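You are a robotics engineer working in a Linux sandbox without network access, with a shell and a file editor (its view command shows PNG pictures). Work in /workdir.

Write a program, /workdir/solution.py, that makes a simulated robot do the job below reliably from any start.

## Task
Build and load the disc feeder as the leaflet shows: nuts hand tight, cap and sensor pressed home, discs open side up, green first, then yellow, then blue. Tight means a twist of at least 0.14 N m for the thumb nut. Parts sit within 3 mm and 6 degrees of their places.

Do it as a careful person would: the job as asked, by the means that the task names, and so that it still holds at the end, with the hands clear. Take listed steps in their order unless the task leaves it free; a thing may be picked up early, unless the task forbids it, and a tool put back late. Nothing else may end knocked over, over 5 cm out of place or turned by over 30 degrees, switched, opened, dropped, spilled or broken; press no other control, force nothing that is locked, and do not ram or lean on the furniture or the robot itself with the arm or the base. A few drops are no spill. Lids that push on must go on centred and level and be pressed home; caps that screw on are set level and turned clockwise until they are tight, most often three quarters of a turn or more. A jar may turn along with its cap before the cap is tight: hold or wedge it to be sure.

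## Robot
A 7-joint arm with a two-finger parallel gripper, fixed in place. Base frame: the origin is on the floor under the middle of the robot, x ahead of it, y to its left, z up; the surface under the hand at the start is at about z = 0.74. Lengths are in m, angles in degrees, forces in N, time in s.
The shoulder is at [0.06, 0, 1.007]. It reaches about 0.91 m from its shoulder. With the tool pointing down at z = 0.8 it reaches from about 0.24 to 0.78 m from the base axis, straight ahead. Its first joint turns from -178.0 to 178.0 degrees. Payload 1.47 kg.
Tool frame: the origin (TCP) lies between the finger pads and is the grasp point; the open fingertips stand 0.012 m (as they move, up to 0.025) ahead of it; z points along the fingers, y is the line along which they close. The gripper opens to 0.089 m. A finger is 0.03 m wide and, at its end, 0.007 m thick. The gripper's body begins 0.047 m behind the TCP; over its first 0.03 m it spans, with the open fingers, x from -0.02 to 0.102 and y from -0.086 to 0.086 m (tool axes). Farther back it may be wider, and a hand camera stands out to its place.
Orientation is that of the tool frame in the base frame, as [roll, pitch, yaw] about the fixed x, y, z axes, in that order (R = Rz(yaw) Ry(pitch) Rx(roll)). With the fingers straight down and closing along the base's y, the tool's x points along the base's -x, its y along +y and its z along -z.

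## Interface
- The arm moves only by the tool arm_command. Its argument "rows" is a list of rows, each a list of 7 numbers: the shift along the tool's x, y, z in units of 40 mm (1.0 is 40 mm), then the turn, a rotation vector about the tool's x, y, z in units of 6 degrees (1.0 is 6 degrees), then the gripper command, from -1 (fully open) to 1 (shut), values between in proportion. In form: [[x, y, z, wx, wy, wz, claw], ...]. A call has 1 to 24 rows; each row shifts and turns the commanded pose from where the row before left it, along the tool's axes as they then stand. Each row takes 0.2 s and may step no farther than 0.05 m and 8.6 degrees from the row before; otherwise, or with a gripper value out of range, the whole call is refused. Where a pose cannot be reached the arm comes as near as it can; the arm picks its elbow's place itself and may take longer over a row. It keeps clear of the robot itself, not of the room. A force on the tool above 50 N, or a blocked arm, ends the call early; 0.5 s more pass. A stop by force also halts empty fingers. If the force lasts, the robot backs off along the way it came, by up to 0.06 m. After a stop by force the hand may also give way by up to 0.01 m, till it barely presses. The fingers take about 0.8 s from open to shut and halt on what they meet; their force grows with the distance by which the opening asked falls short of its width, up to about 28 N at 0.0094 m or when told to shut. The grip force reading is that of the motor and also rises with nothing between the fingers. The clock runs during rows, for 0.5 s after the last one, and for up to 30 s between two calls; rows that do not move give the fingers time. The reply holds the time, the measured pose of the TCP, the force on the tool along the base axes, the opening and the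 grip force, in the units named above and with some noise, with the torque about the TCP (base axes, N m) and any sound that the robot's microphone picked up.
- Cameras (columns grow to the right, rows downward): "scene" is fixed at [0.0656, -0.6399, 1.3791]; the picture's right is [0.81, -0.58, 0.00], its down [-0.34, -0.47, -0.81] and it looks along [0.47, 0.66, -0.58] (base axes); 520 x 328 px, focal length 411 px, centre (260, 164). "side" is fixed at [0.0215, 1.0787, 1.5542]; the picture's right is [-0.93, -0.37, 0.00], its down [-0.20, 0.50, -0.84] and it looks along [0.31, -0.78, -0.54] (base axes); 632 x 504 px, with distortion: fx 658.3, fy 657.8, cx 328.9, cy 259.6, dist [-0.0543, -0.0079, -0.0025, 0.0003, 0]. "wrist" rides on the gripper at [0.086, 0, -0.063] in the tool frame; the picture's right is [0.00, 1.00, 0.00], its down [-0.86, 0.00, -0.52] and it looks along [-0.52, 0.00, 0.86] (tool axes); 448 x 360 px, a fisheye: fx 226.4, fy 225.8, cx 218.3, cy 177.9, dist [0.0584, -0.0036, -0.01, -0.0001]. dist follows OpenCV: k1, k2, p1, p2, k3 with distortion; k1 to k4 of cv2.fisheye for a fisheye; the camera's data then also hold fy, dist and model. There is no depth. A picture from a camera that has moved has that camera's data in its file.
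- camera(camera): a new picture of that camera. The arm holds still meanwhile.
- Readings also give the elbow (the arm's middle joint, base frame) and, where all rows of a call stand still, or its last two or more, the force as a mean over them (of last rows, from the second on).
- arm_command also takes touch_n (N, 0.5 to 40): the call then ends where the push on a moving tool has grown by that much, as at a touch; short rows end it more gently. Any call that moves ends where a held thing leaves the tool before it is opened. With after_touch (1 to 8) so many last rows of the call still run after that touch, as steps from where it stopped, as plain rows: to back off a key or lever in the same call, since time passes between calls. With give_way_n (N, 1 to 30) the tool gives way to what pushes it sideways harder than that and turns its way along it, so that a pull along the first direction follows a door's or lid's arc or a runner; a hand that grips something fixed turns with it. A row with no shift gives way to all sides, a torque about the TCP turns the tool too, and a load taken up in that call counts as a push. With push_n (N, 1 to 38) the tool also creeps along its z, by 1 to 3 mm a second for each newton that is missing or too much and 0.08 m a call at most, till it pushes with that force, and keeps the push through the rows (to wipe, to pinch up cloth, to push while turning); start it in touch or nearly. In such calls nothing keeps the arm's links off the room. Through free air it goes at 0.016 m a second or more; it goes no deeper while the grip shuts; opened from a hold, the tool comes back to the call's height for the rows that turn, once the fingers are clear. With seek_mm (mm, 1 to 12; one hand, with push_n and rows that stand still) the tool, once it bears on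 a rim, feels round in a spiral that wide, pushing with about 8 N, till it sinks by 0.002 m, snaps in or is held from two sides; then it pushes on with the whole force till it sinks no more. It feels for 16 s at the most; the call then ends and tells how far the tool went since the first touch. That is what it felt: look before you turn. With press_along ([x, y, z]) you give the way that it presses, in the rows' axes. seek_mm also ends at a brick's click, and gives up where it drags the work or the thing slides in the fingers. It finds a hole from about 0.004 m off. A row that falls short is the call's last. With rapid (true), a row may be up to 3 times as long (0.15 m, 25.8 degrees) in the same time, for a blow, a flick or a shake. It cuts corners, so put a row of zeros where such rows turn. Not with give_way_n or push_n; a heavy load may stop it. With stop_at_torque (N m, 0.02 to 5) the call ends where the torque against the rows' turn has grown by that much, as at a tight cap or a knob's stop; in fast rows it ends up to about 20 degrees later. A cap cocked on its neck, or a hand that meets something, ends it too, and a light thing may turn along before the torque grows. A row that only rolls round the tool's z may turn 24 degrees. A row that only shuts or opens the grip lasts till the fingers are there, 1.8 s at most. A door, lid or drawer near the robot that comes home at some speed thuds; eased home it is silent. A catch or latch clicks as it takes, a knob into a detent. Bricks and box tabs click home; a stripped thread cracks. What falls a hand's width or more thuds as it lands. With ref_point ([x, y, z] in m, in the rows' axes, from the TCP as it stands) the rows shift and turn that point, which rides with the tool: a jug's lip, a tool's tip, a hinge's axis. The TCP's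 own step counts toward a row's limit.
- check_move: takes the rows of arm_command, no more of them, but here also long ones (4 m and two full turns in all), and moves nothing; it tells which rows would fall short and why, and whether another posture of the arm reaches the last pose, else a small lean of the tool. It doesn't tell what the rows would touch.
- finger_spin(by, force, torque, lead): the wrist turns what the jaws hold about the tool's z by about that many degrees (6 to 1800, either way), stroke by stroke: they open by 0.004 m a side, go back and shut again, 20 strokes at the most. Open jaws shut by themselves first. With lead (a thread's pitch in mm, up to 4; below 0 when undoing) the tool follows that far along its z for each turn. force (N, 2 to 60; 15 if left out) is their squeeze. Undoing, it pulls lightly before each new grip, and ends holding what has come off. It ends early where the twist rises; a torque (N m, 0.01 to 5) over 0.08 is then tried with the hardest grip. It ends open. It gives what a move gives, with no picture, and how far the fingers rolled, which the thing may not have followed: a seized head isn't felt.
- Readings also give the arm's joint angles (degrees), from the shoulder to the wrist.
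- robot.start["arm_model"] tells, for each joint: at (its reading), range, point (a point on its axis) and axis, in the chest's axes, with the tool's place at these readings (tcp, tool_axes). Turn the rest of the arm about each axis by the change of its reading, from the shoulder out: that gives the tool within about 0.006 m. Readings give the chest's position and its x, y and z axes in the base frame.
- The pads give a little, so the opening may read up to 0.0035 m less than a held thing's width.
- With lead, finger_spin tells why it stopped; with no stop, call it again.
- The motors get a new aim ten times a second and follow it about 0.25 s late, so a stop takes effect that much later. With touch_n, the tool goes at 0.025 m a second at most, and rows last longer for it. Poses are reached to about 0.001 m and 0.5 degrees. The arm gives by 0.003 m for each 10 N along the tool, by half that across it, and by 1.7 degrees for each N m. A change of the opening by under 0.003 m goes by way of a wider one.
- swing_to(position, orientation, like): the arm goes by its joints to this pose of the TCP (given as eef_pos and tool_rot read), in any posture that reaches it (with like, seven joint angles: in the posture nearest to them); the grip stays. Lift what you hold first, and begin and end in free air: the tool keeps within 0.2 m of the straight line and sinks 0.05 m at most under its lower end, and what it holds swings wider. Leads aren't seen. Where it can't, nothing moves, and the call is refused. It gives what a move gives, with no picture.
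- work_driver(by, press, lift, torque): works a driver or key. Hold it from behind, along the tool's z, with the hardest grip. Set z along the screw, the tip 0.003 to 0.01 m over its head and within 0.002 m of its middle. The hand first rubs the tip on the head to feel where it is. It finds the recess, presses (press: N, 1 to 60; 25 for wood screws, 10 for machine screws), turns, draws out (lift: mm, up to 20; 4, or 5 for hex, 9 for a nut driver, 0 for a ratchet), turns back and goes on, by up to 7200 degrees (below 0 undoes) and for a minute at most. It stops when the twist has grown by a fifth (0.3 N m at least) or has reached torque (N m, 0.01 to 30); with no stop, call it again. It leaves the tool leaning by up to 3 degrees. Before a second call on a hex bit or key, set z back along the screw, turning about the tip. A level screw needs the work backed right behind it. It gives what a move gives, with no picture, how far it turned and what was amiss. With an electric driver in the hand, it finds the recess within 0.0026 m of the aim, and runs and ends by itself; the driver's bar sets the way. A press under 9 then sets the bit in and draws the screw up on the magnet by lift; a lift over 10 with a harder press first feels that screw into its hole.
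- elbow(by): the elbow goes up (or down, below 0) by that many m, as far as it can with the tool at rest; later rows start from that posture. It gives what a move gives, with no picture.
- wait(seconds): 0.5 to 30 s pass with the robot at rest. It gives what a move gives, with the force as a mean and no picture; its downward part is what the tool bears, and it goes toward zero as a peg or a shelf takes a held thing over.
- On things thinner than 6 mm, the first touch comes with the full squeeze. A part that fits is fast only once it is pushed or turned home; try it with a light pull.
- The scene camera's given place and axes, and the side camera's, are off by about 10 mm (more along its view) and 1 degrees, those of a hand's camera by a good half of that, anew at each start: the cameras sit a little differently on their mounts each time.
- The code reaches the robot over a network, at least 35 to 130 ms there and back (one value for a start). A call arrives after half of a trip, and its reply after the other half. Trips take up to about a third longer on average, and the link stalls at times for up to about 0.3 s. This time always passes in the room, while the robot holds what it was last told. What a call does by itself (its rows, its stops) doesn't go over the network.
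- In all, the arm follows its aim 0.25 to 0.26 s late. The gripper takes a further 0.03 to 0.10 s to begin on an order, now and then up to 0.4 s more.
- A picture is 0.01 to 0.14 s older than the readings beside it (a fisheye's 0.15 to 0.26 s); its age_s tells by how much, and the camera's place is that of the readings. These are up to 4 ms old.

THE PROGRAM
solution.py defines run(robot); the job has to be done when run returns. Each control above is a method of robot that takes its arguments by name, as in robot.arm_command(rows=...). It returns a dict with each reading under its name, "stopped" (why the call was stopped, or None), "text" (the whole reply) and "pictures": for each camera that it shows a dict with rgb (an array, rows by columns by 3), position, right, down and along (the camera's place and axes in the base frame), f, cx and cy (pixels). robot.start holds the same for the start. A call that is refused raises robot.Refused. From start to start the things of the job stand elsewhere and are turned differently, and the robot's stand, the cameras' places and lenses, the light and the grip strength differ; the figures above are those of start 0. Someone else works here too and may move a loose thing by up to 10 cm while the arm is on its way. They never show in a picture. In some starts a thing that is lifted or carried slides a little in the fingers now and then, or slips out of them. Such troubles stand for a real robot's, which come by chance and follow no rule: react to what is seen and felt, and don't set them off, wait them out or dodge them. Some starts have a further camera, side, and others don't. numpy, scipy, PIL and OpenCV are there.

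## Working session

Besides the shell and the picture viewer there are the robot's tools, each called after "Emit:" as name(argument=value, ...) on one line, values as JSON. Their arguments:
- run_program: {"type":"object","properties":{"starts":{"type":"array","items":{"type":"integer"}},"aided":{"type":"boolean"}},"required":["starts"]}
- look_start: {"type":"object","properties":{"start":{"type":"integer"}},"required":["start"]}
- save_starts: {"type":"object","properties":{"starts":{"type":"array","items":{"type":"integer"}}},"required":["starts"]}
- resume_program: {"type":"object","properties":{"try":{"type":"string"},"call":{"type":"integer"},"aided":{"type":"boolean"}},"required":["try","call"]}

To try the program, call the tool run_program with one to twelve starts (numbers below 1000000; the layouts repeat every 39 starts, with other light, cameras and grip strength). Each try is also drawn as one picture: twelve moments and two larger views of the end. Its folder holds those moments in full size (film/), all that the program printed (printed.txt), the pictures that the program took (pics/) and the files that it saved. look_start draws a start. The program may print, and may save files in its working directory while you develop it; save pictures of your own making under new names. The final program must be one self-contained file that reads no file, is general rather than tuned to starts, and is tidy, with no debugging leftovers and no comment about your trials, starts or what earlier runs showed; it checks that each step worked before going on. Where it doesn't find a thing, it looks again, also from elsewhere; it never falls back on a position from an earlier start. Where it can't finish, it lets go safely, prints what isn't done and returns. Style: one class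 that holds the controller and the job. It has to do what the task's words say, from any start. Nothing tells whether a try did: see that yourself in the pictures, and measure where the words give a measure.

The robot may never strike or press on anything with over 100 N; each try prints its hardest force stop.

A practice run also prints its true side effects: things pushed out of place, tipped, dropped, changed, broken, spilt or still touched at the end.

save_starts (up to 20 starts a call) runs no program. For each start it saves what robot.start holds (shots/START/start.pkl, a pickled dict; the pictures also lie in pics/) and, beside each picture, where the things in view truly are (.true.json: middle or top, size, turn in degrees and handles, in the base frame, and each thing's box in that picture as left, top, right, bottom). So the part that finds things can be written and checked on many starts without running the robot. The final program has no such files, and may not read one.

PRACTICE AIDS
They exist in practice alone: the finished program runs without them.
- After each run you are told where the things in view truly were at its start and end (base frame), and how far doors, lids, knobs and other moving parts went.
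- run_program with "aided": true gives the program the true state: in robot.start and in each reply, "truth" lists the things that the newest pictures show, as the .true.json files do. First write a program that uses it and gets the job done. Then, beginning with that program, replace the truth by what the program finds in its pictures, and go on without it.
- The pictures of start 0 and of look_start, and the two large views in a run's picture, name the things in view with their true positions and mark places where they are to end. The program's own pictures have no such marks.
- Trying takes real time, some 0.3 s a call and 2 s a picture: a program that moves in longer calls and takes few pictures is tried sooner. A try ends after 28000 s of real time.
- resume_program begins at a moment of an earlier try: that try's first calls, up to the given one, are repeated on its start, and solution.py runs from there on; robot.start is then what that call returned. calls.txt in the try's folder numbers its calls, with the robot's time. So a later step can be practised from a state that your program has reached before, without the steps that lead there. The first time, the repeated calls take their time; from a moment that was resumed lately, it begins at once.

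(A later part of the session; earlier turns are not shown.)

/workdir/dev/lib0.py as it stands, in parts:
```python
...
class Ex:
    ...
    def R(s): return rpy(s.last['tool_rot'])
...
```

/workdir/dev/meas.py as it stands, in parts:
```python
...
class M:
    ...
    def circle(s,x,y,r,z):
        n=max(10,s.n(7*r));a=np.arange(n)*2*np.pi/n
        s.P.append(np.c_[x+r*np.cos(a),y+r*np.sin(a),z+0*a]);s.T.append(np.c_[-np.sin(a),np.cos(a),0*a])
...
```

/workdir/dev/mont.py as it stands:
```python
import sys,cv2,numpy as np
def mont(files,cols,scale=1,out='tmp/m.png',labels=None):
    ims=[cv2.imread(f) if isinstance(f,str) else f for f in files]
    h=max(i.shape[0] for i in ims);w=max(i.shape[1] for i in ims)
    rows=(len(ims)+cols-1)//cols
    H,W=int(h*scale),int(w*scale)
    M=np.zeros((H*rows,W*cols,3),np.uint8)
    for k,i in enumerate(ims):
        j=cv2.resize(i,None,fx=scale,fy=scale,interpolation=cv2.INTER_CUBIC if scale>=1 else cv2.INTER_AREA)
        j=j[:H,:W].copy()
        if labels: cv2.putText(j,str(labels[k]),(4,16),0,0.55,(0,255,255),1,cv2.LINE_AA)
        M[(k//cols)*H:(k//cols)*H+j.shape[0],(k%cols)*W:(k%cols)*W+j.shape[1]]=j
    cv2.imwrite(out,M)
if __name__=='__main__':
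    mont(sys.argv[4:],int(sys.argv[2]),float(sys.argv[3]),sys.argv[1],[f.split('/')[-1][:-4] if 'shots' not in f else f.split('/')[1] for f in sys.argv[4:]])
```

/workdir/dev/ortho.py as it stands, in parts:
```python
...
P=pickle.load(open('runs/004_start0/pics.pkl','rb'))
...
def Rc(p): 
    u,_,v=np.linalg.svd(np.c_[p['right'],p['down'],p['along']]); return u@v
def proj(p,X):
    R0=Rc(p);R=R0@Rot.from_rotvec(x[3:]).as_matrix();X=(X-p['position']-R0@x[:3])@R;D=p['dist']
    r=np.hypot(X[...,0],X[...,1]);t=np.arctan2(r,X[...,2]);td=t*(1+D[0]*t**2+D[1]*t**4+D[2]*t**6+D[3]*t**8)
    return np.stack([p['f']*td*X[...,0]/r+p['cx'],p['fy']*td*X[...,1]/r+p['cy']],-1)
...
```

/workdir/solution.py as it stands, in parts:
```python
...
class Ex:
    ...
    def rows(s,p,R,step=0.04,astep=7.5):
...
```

View /workdir/tmp/a.png

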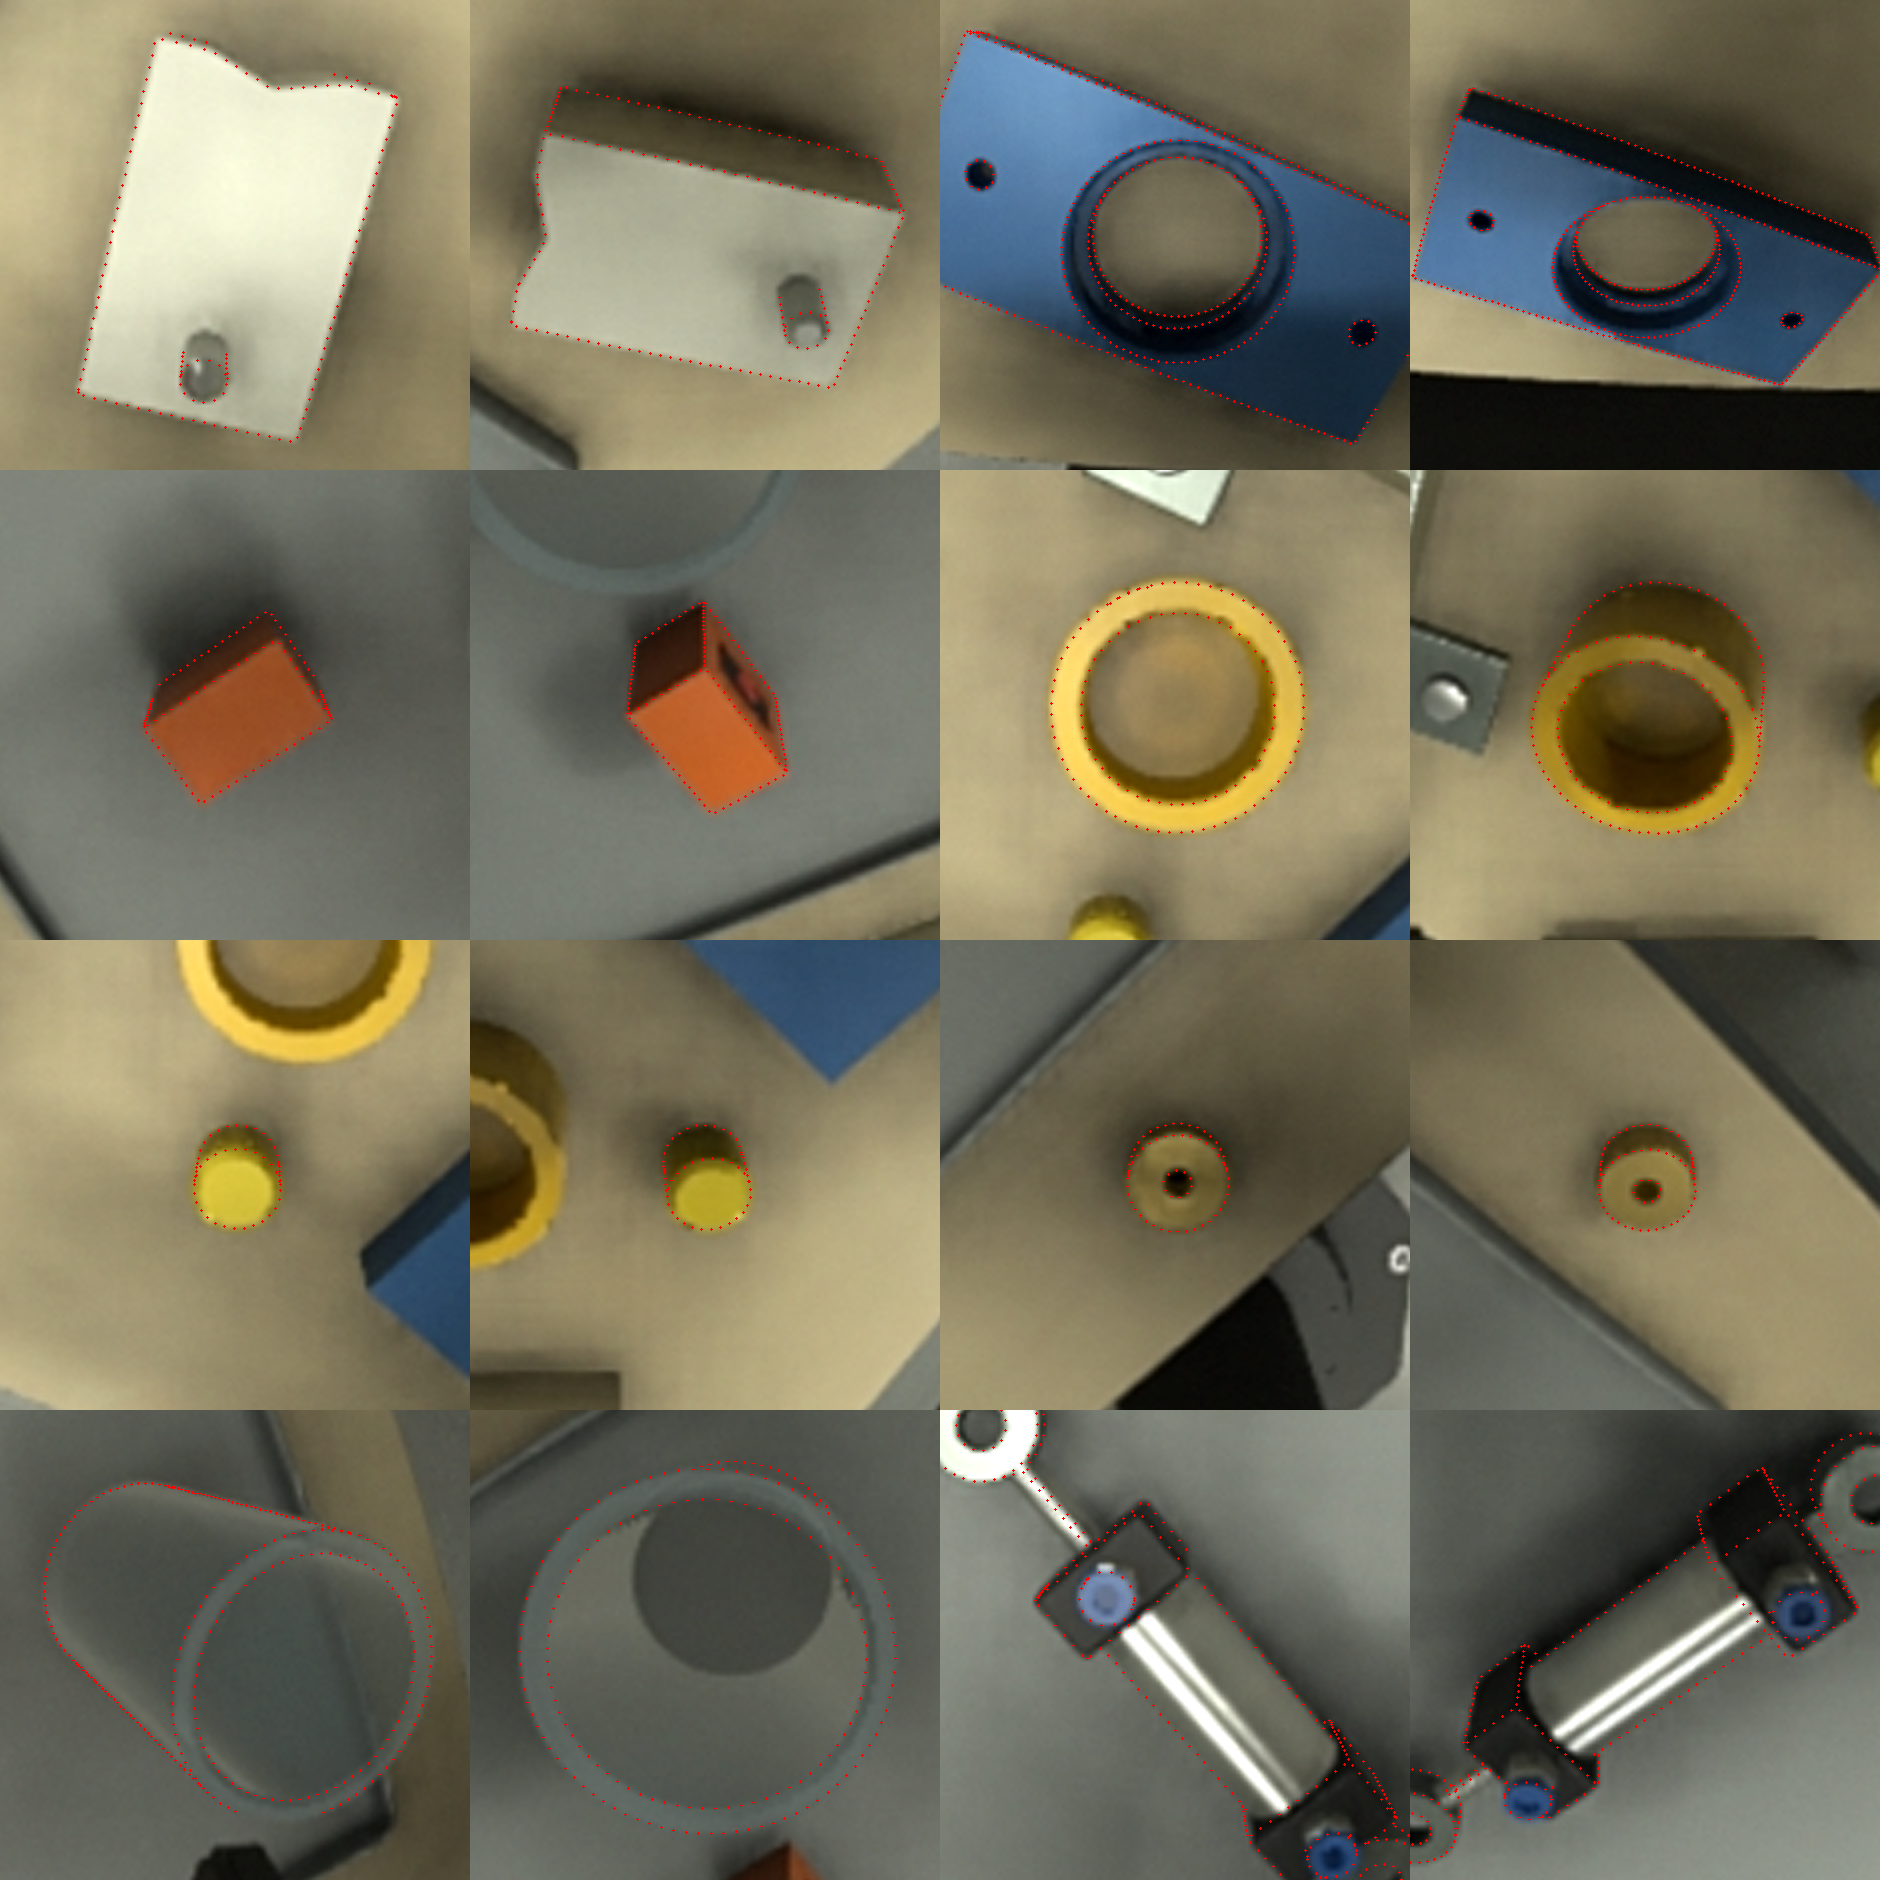

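```bash
cd /workdir; python3 - <<'E'
import sys;sys.path.insert(0,'dev')
import ortho,json,glob
from ortho import *
from mont import mont
np.set_printoptions(suppress=True,precision=4)
o=[]
for s in range(39):
    d=pickle.load(open(f'shots/{s}/start.pkl','rb'));R=Rot.from_euler('xyz',d['tool_rot'],degrees=True).as_matrix();p=d['pictures']['wrist']
    o.append(np.r_[(p['position']-d['eef_pos'])@R,np.degrees(Rot.from_matrix(R.T@Rc(p)).as_euler('xyz'))])
print(np.mean(o,0),np.std(o,0)); o=np.array(o); print(o[:8])
g=pickle.load(open('tmp/gbase4.pkl','rb'));ortho.x[:]=np.r_[[g['c%d'%i]*1e-3 for i in range(3)],np.radians([g['c%d'%i] for i in range(3,6)])]
ims=[];Rm=Rot.from_euler('xyz',o[0,3:],degrees=True).as_matrix()
for k in (0,50,52,54,57):
    p=P[k];R=Rc(p)@Rm.T;t=p['position']-R@o[0,:3];s=3
    u=np.arange(-90,90,1/s);v=np.arange(-60,35,1/s);U,V=np.meshgrid(u,v)
    X=t+(np.stack([15+0*U,U,V],-1)*1e-3)@R.T;uv=proj(p,X).astype(np.float32)
    im=np.clip((cv2.remap(p['rgb'][:,:,::-1],uv[...,0],uv[...,1],cv2.INTER_CUBIC)/255.)**0.5*300,0,255).astype(np.uint8)
    for a in range(-90,90,10):
        for b in range(-60,35,10): cv2.circle(im,(int((a+90)*s),int((b+60)*s)),1+(a==0 or b==0),(0,0,255),-1)
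    ims.append(im)
ims.append(cv2.resize(cv2.imread('shots/2/pics/000_scene.png')[0:150,120:320],None,fx=1.9,fy=1.9,interpolation=cv2.INTER_CUBIC))
mont(ims,3,1,'tmp/a.png')
F=pickle.load(open('tmp/feed0.pkl','rb'));L={}
for s in range(39):
    th={}
    for f in glob.glob(f'shots/{s}/pics/*.true.json'):
        for t in json.load(open(f))['things']: th[(t['name'],tuple(t['centre']))]=t
    _,x,y,a=F[s]
    for t in th.values():
        z=((t['centre'][0]-x)+1j*(t['centre'][1]-y))*np.exp(-1j*np.radians(a));L.setdefault(t['name'],[]).append((z.real,z.imag,(t['yaw']-a+180)%360-180))
for k,v in L.items(): print(k,np.min(v,0).round(2),np.max(v,0).round(2))
E
```

```text
[  0.0862  -0.0002  -0.0635 -31.154   -0.0093  89.9917] [0.0011 0.0011 0.0002 0.0556 0.0444 0.0566]
[[  0.0861  -0.0015  -0.0635 -31.2723   0.0287  89.8808]
 [  0.0861  -0.0016  -0.0633 -31.064    0.0204  90.0629]
 [  0.0881   0.0001  -0.0637 -31.1053  -0.0634  90.0422]
 [  0.0869   0.0015  -0.0636 -31.2104  -0.0015  89.9918]
 [  0.0842  -0.      -0.0637 -31.2723   0.0057  89.8767]
 [  0.0878  -0.0002  -0.0636 -31.1691  -0.0214  89.9439]
 [  0.085    0.0006  -0.0636 -31.1514  -0.0049  89.9826]
 [  0.0876  -0.0001  -0.0638 -31.1308  -0.0484  90.0155]]
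pusher block [  -0.37   -0.2  -170.  ] [  0.05   0.28 167.  ]
air cylinder [  -0.38   -0.2  -140.  ] [ -0.     0.26 178.  ]
magazine bridge [   0.05   -0.16 -179.  ] [  0.32   0.19 178.  ]
magazine tube [   0.01   -0.22 -180.  ] [  0.37   0.28 175.  ]
test disc [  -0.39   -0.22 -179.  ] [  0.08   0.27 179.  ]
light sensor [   0.02   -0.21 -171.  ] [  0.44   0.19 174.  ]
thumb nut [  -0.14   -0.22 -180.  ] [  0.42   0.25 170.  ]
pivot cap [  -0.41   -0.22 -170.  ] [  0.13   0.24 165.  ]
leaflet [ -0.1    0.25 -12.  ] [ 0.07  0.32 14.  ]
kitting tray [ -0.33  -0.07 -10.  ] [ 0.31  0.02 12.  ]
linen tray [-0.55 -0.07  0.  ] [-0.53 -0.04  0.  ]
```

View /workdir/tmp/a.png

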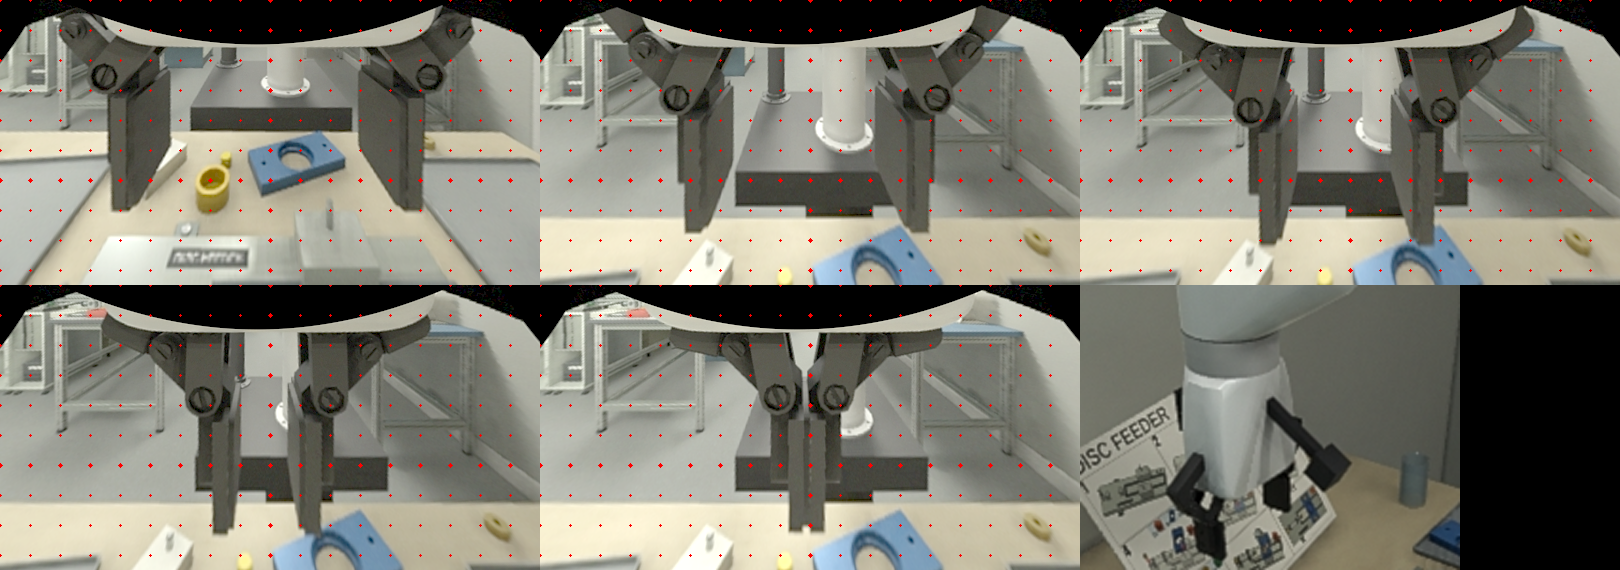

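```bash
cd /workdir
mkdir -p dev/src; cat > dev/surv.py <<'E'
import numpy as np, cv2, pickle
from scipy.spatial.transform import Rotation as Rot
FEED=%s
def frame(p=(0,0,0),rv=(0,0,0)):
    T=np.eye(4);T[:3,:3]=Rot.from_rotvec(rv,degrees=True).as_matrix();T[:3,3]=p;return T
def hand(p,yaw,tilt=0): return frame(p,(0,0,yaw))@frame(rv=(180,0,0))@frame(rv=(0,tilt,0))
def az(p): return np.degrees(np.arctan2(p[1],p[0]-60))
def span(T):
    s=np.linalg.solve(T,[60,0,1007,1])[:3]; return np.hypot(np.hypot(s[0],s[1])-76,s[2]+247)
def run(robot):
    key=tuple(np.round(robot.start['eef_pos'][:2],1)); import os
    F=min(FEED,key=lambda f:np.hypot(*(np.array(f[3:5])-[t['centre'] for t in robot.start['truth']['things'] if t['name']=='pusher block'][0][:2]))) if isinstance(robot.start['truth'],dict) else min(FEED,key=lambda f:np.hypot(*(np.array(f[3:5])-[t['centre'] for t in robot.start['truth'] if t['name']=='pusher block'][0][:2])))
    W=frame((F[0]*1e3,F[1]*1e3,740),(0,0,F[2]));V=[];S={'last':robot.start}
    def cur():
        T=np.eye(4);T[:3,:3]=Rot.from_euler('xyz',S['last']['tool_rot'],degrees=True).as_matrix();T[:3,3]=np.array(S['last']['eef_pos'])*1e3;return T
    def go(T):
        C=cur();rv=Rot.from_matrix(C[:3,:3].T@T[:3,:3]).as_rotvec(degrees=True);d=T[:3,3]-C[:3,3];n=int(max(1,np.ceil(np.linalg.norm(d)/45),np.ceil(np.linalg.norm(rv)/8)));rows=[];R=C[:3,:3]
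        for i in range(n): rows.append([*map(float,R.T@d/n/40),*map(float,rv/n/6),-1]);R=R@Rot.from_rotvec(rv/n,degrees=True).as_matrix()
        for i in range(0,n,24): S['last']=robot.arm_command(rows=rows[i:i+24])
    def snap(tag,T):
        S['last']=robot.wait(seconds=0.5);p=dict(robot.camera(camera='wrist')['pictures']['wrist']);p.update(tag=tag,tool=cur(),gap=S['last']['finger_gap']*1e3,q=S['last']['joint angles']);V.append(p)
        e=np.linalg.norm(cur()[:3,3]-T[:3,3])
        if e>4: print(tag,'short',e,p['q'])
    poses=[]
    for xs,y,tilt in(((-360,-180,0,180,360),30,8),((360,180,0,-180,-360),120,36)):
        for x in xs:
            c=(W@[x,y,390,1])[:3]
            while True:
                T=hand(c,az(c),tilt)@frame((-86,0,63))
                if span(T)<630: break
                c[:2]+=(np.array([60,0])-c[:2])*0.02
            poses.append(T)
    T=cur();T[2,3]=max(T[2,3],1080);go(T)
    T=poses[0].copy();T[2,3]+=40;a=az(T[:3,3])
    S['last']=robot.swing_to(position=list(T[:3,3]/1e3),orientation=list(Rot.from_matrix(T[:3,:3]).as_euler('xyz',degrees=True)),like=[a,0,0,100,0,80,0])
    for T in poses: go(T);snap('survey',T)
    c=(W@[0,0,20,1])[:3];go(hand(c+[0,0,250],az(c)))
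    for x,psi,tilt,d in((0,-90,0,240),(-40,0,20,220),(50,0,-5,230),(0,90,0,240)):
        c=(W@[x,0,20,1])[:3];T=hand(c,az(c)+psi,tilt)@frame(-(np.array([86,0,-63])+d*np.array([-0.517,0,0.856])));go(T);snap('cal',T)
    pickle.dump(dict(views=V,feeder=F,start={k:v for k,v in robot.start.items() if k!='arm_model'}),open('survey.pkl','wb'))
E
python3 - <<'E'
import pickle,json
F=pickle.load(open('tmp/feed0.pkl','rb'));L=[]
for s in range(39):
    t=[t for t in json.load(open(f'shots/{s}/pics/000_scene.true.json'))['things'] if t['name']=='pusher block'][0]
    L.append([round(float(F[s][1]),3),round(float(F[s][2]),3),F[s][3],*t['centre'][:2]])
open('solution.py','w').write(open('dev/surv.py').read().replace('%s',str(L),1))
E
```

```text
(no output)
```

Emit:
run_program(starts=[0,2], aided=true)

```text
start 0: the program ran to its end; ended at 52 s after 45 calls; force stops 0; side effects: none; picture: runs/008_start0/film.png
truly, at the start (base frame, m): pusher block middle [0.323, 0.208, 0.759], turned 25.0 degrees; air cylinder middle [0.463, 0.369, 0.761], turned 82.0 degrees; magazine bridge middle [0.309, 0.017, 0.748], turned -19.0 degrees; magazine tube middle [0.409, -0.274, 0.784], turned 112.0 degrees; test disc middle [0.605, 0.03, 0.752], turned -84.0 degrees; test disc middle [0.357, 0.125, 0.752], turned 89.0 degrees; test disc middle [0.599, 0.109, 0.752], turned -145.0 degrees; light sensor middle [0.435, -0.197, 0.761], turned -83.0 degrees; thumb nut middle [0.708, -0.183, 0.746], turned 17.0 degrees; thumb nut middle [0.271, -0.2, 0.746], turned -77.0 degrees; pivot cap middle [0.31, 0.116, 0.748], turned -128.0 degrees; leaflet middle [0.768, 0.163, 0.873], turned -96.0 degrees; kitting tray middle [0.448, 0.365, 0.746], turned -95.0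 degrees; kitting tray middle [0.448, -0.22, 0.746], turned -90.0 degrees
truly, at the end (base frame, m): pusher block middle [0.323, 0.208, 0.759], turned 25.0 degrees; air cylinder middle [0.463, 0.369, 0.761], turned 82.0 degrees; magazine bridge middle [0.309, 0.017, 0.748], turned -19.0 degrees; magazine tube middle [0.409, -0.274, 0.784], turned 112.0 degrees; test disc middle [0.605, 0.03, 0.752], turned -84.0 degrees; test disc middle [0.357, 0.125, 0.752], turned 89.0 degrees; test disc middle [0.599, 0.109, 0.752], turned -145.0 degrees; light sensor middle [0.435, -0.197, 0.761], turned -83.0 degrees; thumb nut middle [0.708, -0.183, 0.746], turned 17.0 degrees; thumb nut middle [0.271, -0.2, 0.746], turned -77.0 degrees; pivot cap middle [0.31, 0.116, 0.748], turned -128.0 degrees; kitting tray middle [0.448, 0.365, 0.746], turned -95.0 degrees; leaflet middle [0.768, 0.163, 0.873], turned -96.0 degrees; kitting tray middle [0.448, -0.22, 0.746], turned -90.0 degrees

start 2: the program ran to its end; ended at 51 s after 45 calls; force stops 0; side effects: none; picture: runs/008_start2/film.png
truly, at the start (base frame, m): pusher block middle [0.677, 0.043, 0.759], turned -49.0 degrees; air cylinder middle [0.577, -0.173, 0.757], turned -98.0 degrees; magazine bridge middle [0.444, -0.534, 0.752], turned -102.0 degrees; magazine tube middle [0.599, -0.625, 0.78], turned 50.0 degrees; test disc middle [0.282, -0.21, 0.752], turned 145.0 degrees; test disc middle [0.283, 0.011, 0.756], turned -72.0 degrees; test disc middle [0.578, -0.011, 0.752], turned 62.0 degrees; light sensor middle [0.461, -0.702, 0.757], turned -82.0 degrees; thumb nut middle [0.522, -0.352, 0.746], turned 2.0 degrees; thumb nut middle [0.306, -0.328, 0.746], turned 166.0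 degrees; pivot cap middle [0.518, -0.175, 0.748], turned -165.0 degrees; kitting tray middle [0.39, 0.007, 0.746], turned -90.0 degrees; leaflet middle [0.744, -0.275, 0.873], turned -83.0 degrees; linen tray middle [0.368, 0.255, 0.755], turned -90.0 degrees
truly, at the end (base frame, m): pusher block middle [0.677, 0.043, 0.759], turned -49.0 degrees; air cylinder middle [0.577, -0.173, 0.757], turned -98.0 degrees; magazine bridge middle [0.444, -0.534, 0.752], turned -102.0 degrees; magazine tube middle [0.599, -0.625, 0.78], turned 50.0 degrees; test disc middle [0.282, -0.21, 0.752], turned 145.0 degrees; test disc middle [0.283, 0.011, 0.756], turned -72.0 degrees; test disc middle [0.578, -0.011, 0.752], turned 62.0 degrees; light sensor middle [0.461, -0.702, 0.757], turned -82.0 degrees; thumb nut middle [0.522, -0.352, 0.746], turned 2.0 degrees; thumb nut middle [0.306, -0.328, 0.746], turned 166.0 degrees; pivot cap middle [0.518, -0.175, 0.748], turned -165.0 degrees; leaflet middle [0.744, -0.275, 0.873], turned -83.0 degrees; kitting tray middle [0.39, 0.007, 0.746], turned -90.0 degrees; kitting tray middle [0.38, -0.575, 0.746], turned -91.0 degrees
```

```bash
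cd /workdir; python3 - <<'E'
import pickle,glob,numpy as np,sys
sys.path.insert(0,'dev')
from mont import mont
from meas import Rc,Rot
np.set_printoptions(suppress=True,precision=2,linewidth=150)
for f in sorted(glob.glob('runs/*/survey.pkl')):
    D=pickle.load(open(f,'rb'));print(f)
    for v in D['views'][::2]+D['views'][-1:]:
        T=v['tool'];print(v['position']*1e3-(T@[86.2,0,-63.5,1])[:3],Rot.from_matrix(Rc(v)@(T[:3,:3]@Rot.from_euler('xyz',[-31.15,0,90],degrees=True).as_matrix()).T).as_rotvec(degrees=True),v['q'])
mont([v['rgb'][:,:,::-1] for v in D['views']],5,0.8,'tmp/a.png')
E
```

```text
runs/008_start0/survey.pkl
[ 0.47 -1.66  0.12] [ 0.07 -0.13  0.06] [51.0, 4.3, -7.6, 99.5, 0.5, 68.2, -0.1]
[ 0.01 -1.84 -0.18] [ 0.02 -0.07  0.14] [32.3, -29.7, -19.2, 130.1, -10.9, 70.5, 9.7]
[-0.04 -1.76  0.39] [ 0.04 -0.07  0.08] [15.8, -16.6, -43.8, 116.3, -13.0, 67.8, 10.1]
[ 0.26 -1.99  0.22] [ 0.   -0.13  0.  ] [22.0, -17.8, -33.9, 136.3, -23.2, 23.9, 16.8]
[ 0.52 -1.74  0.36] [ 0.04 -0.05  0.07] [45.2, -7.4, -20.3, 129.7, -5.5, 21.3, 4.1]
[ 0.23 -1.7   0.2 ] [ 0.04 -0.13  0.15] [29.6, -5.8, -26.0, 134.0, -2.7, 51.4, 87.1]
[-0.05 -1.82  0.17] [ 0.02 -0.12  0.05] [43.8, 9.1, -43.6, 121.1, 7.6, 57.7, -6.1]
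[ 0.02 -1.81  0.2 ] [ 0.01 -0.12  0.1 ] [47.9, -6.0, -33.4, 133.7, -4.5, 51.5, -80.9]
runs/008_start2/survey.pkl
[-1.69  0.18 -0.04] [-0.07 -0.03 -0.1 ] [9.8, -36.9, 0.1, 136.9, 0.3, 72.1, 0.0]
[-1.85 -0.3   0.12] [-0.05 -0.03 -0.06] [-12.5, -20.2, -20.3, 123.5, -8.0, 67.7, 6.5]
[-1.72 -0.5   0.16] [-0.04  0.05 -0.06] [-42.8, 40.2, -31.6, 51.5, 21.2, 84.6, -8.3]
[-1.53 -0.44  0.22] [-0.01  0.01 -0.05] [-13.9, 11.7, -31.5, 109.4, 13.4, 25.2, -9.2]
[-1.34 -0.21  0.16] [-0.06  0.05 -0.09] [2.6, -24.8, -15.5, 145.0, -16.2, 23.7, 12.1]
[-1.78 -0.05  0.5 ] [-0.09  0.04 -0.09] [-5.0, 5.4, -38.8, 123.0, 3.9, 52.9, 82.4]
[-1.61 -0.09  0.21] [-0.09  0.05 -0.15] [-4.0, 30.4, -47.1, 98.6, 23.2, 66.9, -15.4]
[-1.6  -0.01  0.05] [-0.07  0.03 -0.1 ] [0.2, 5.5, -34.8, 123.0, 4.0, 52.7, -88.3]
```

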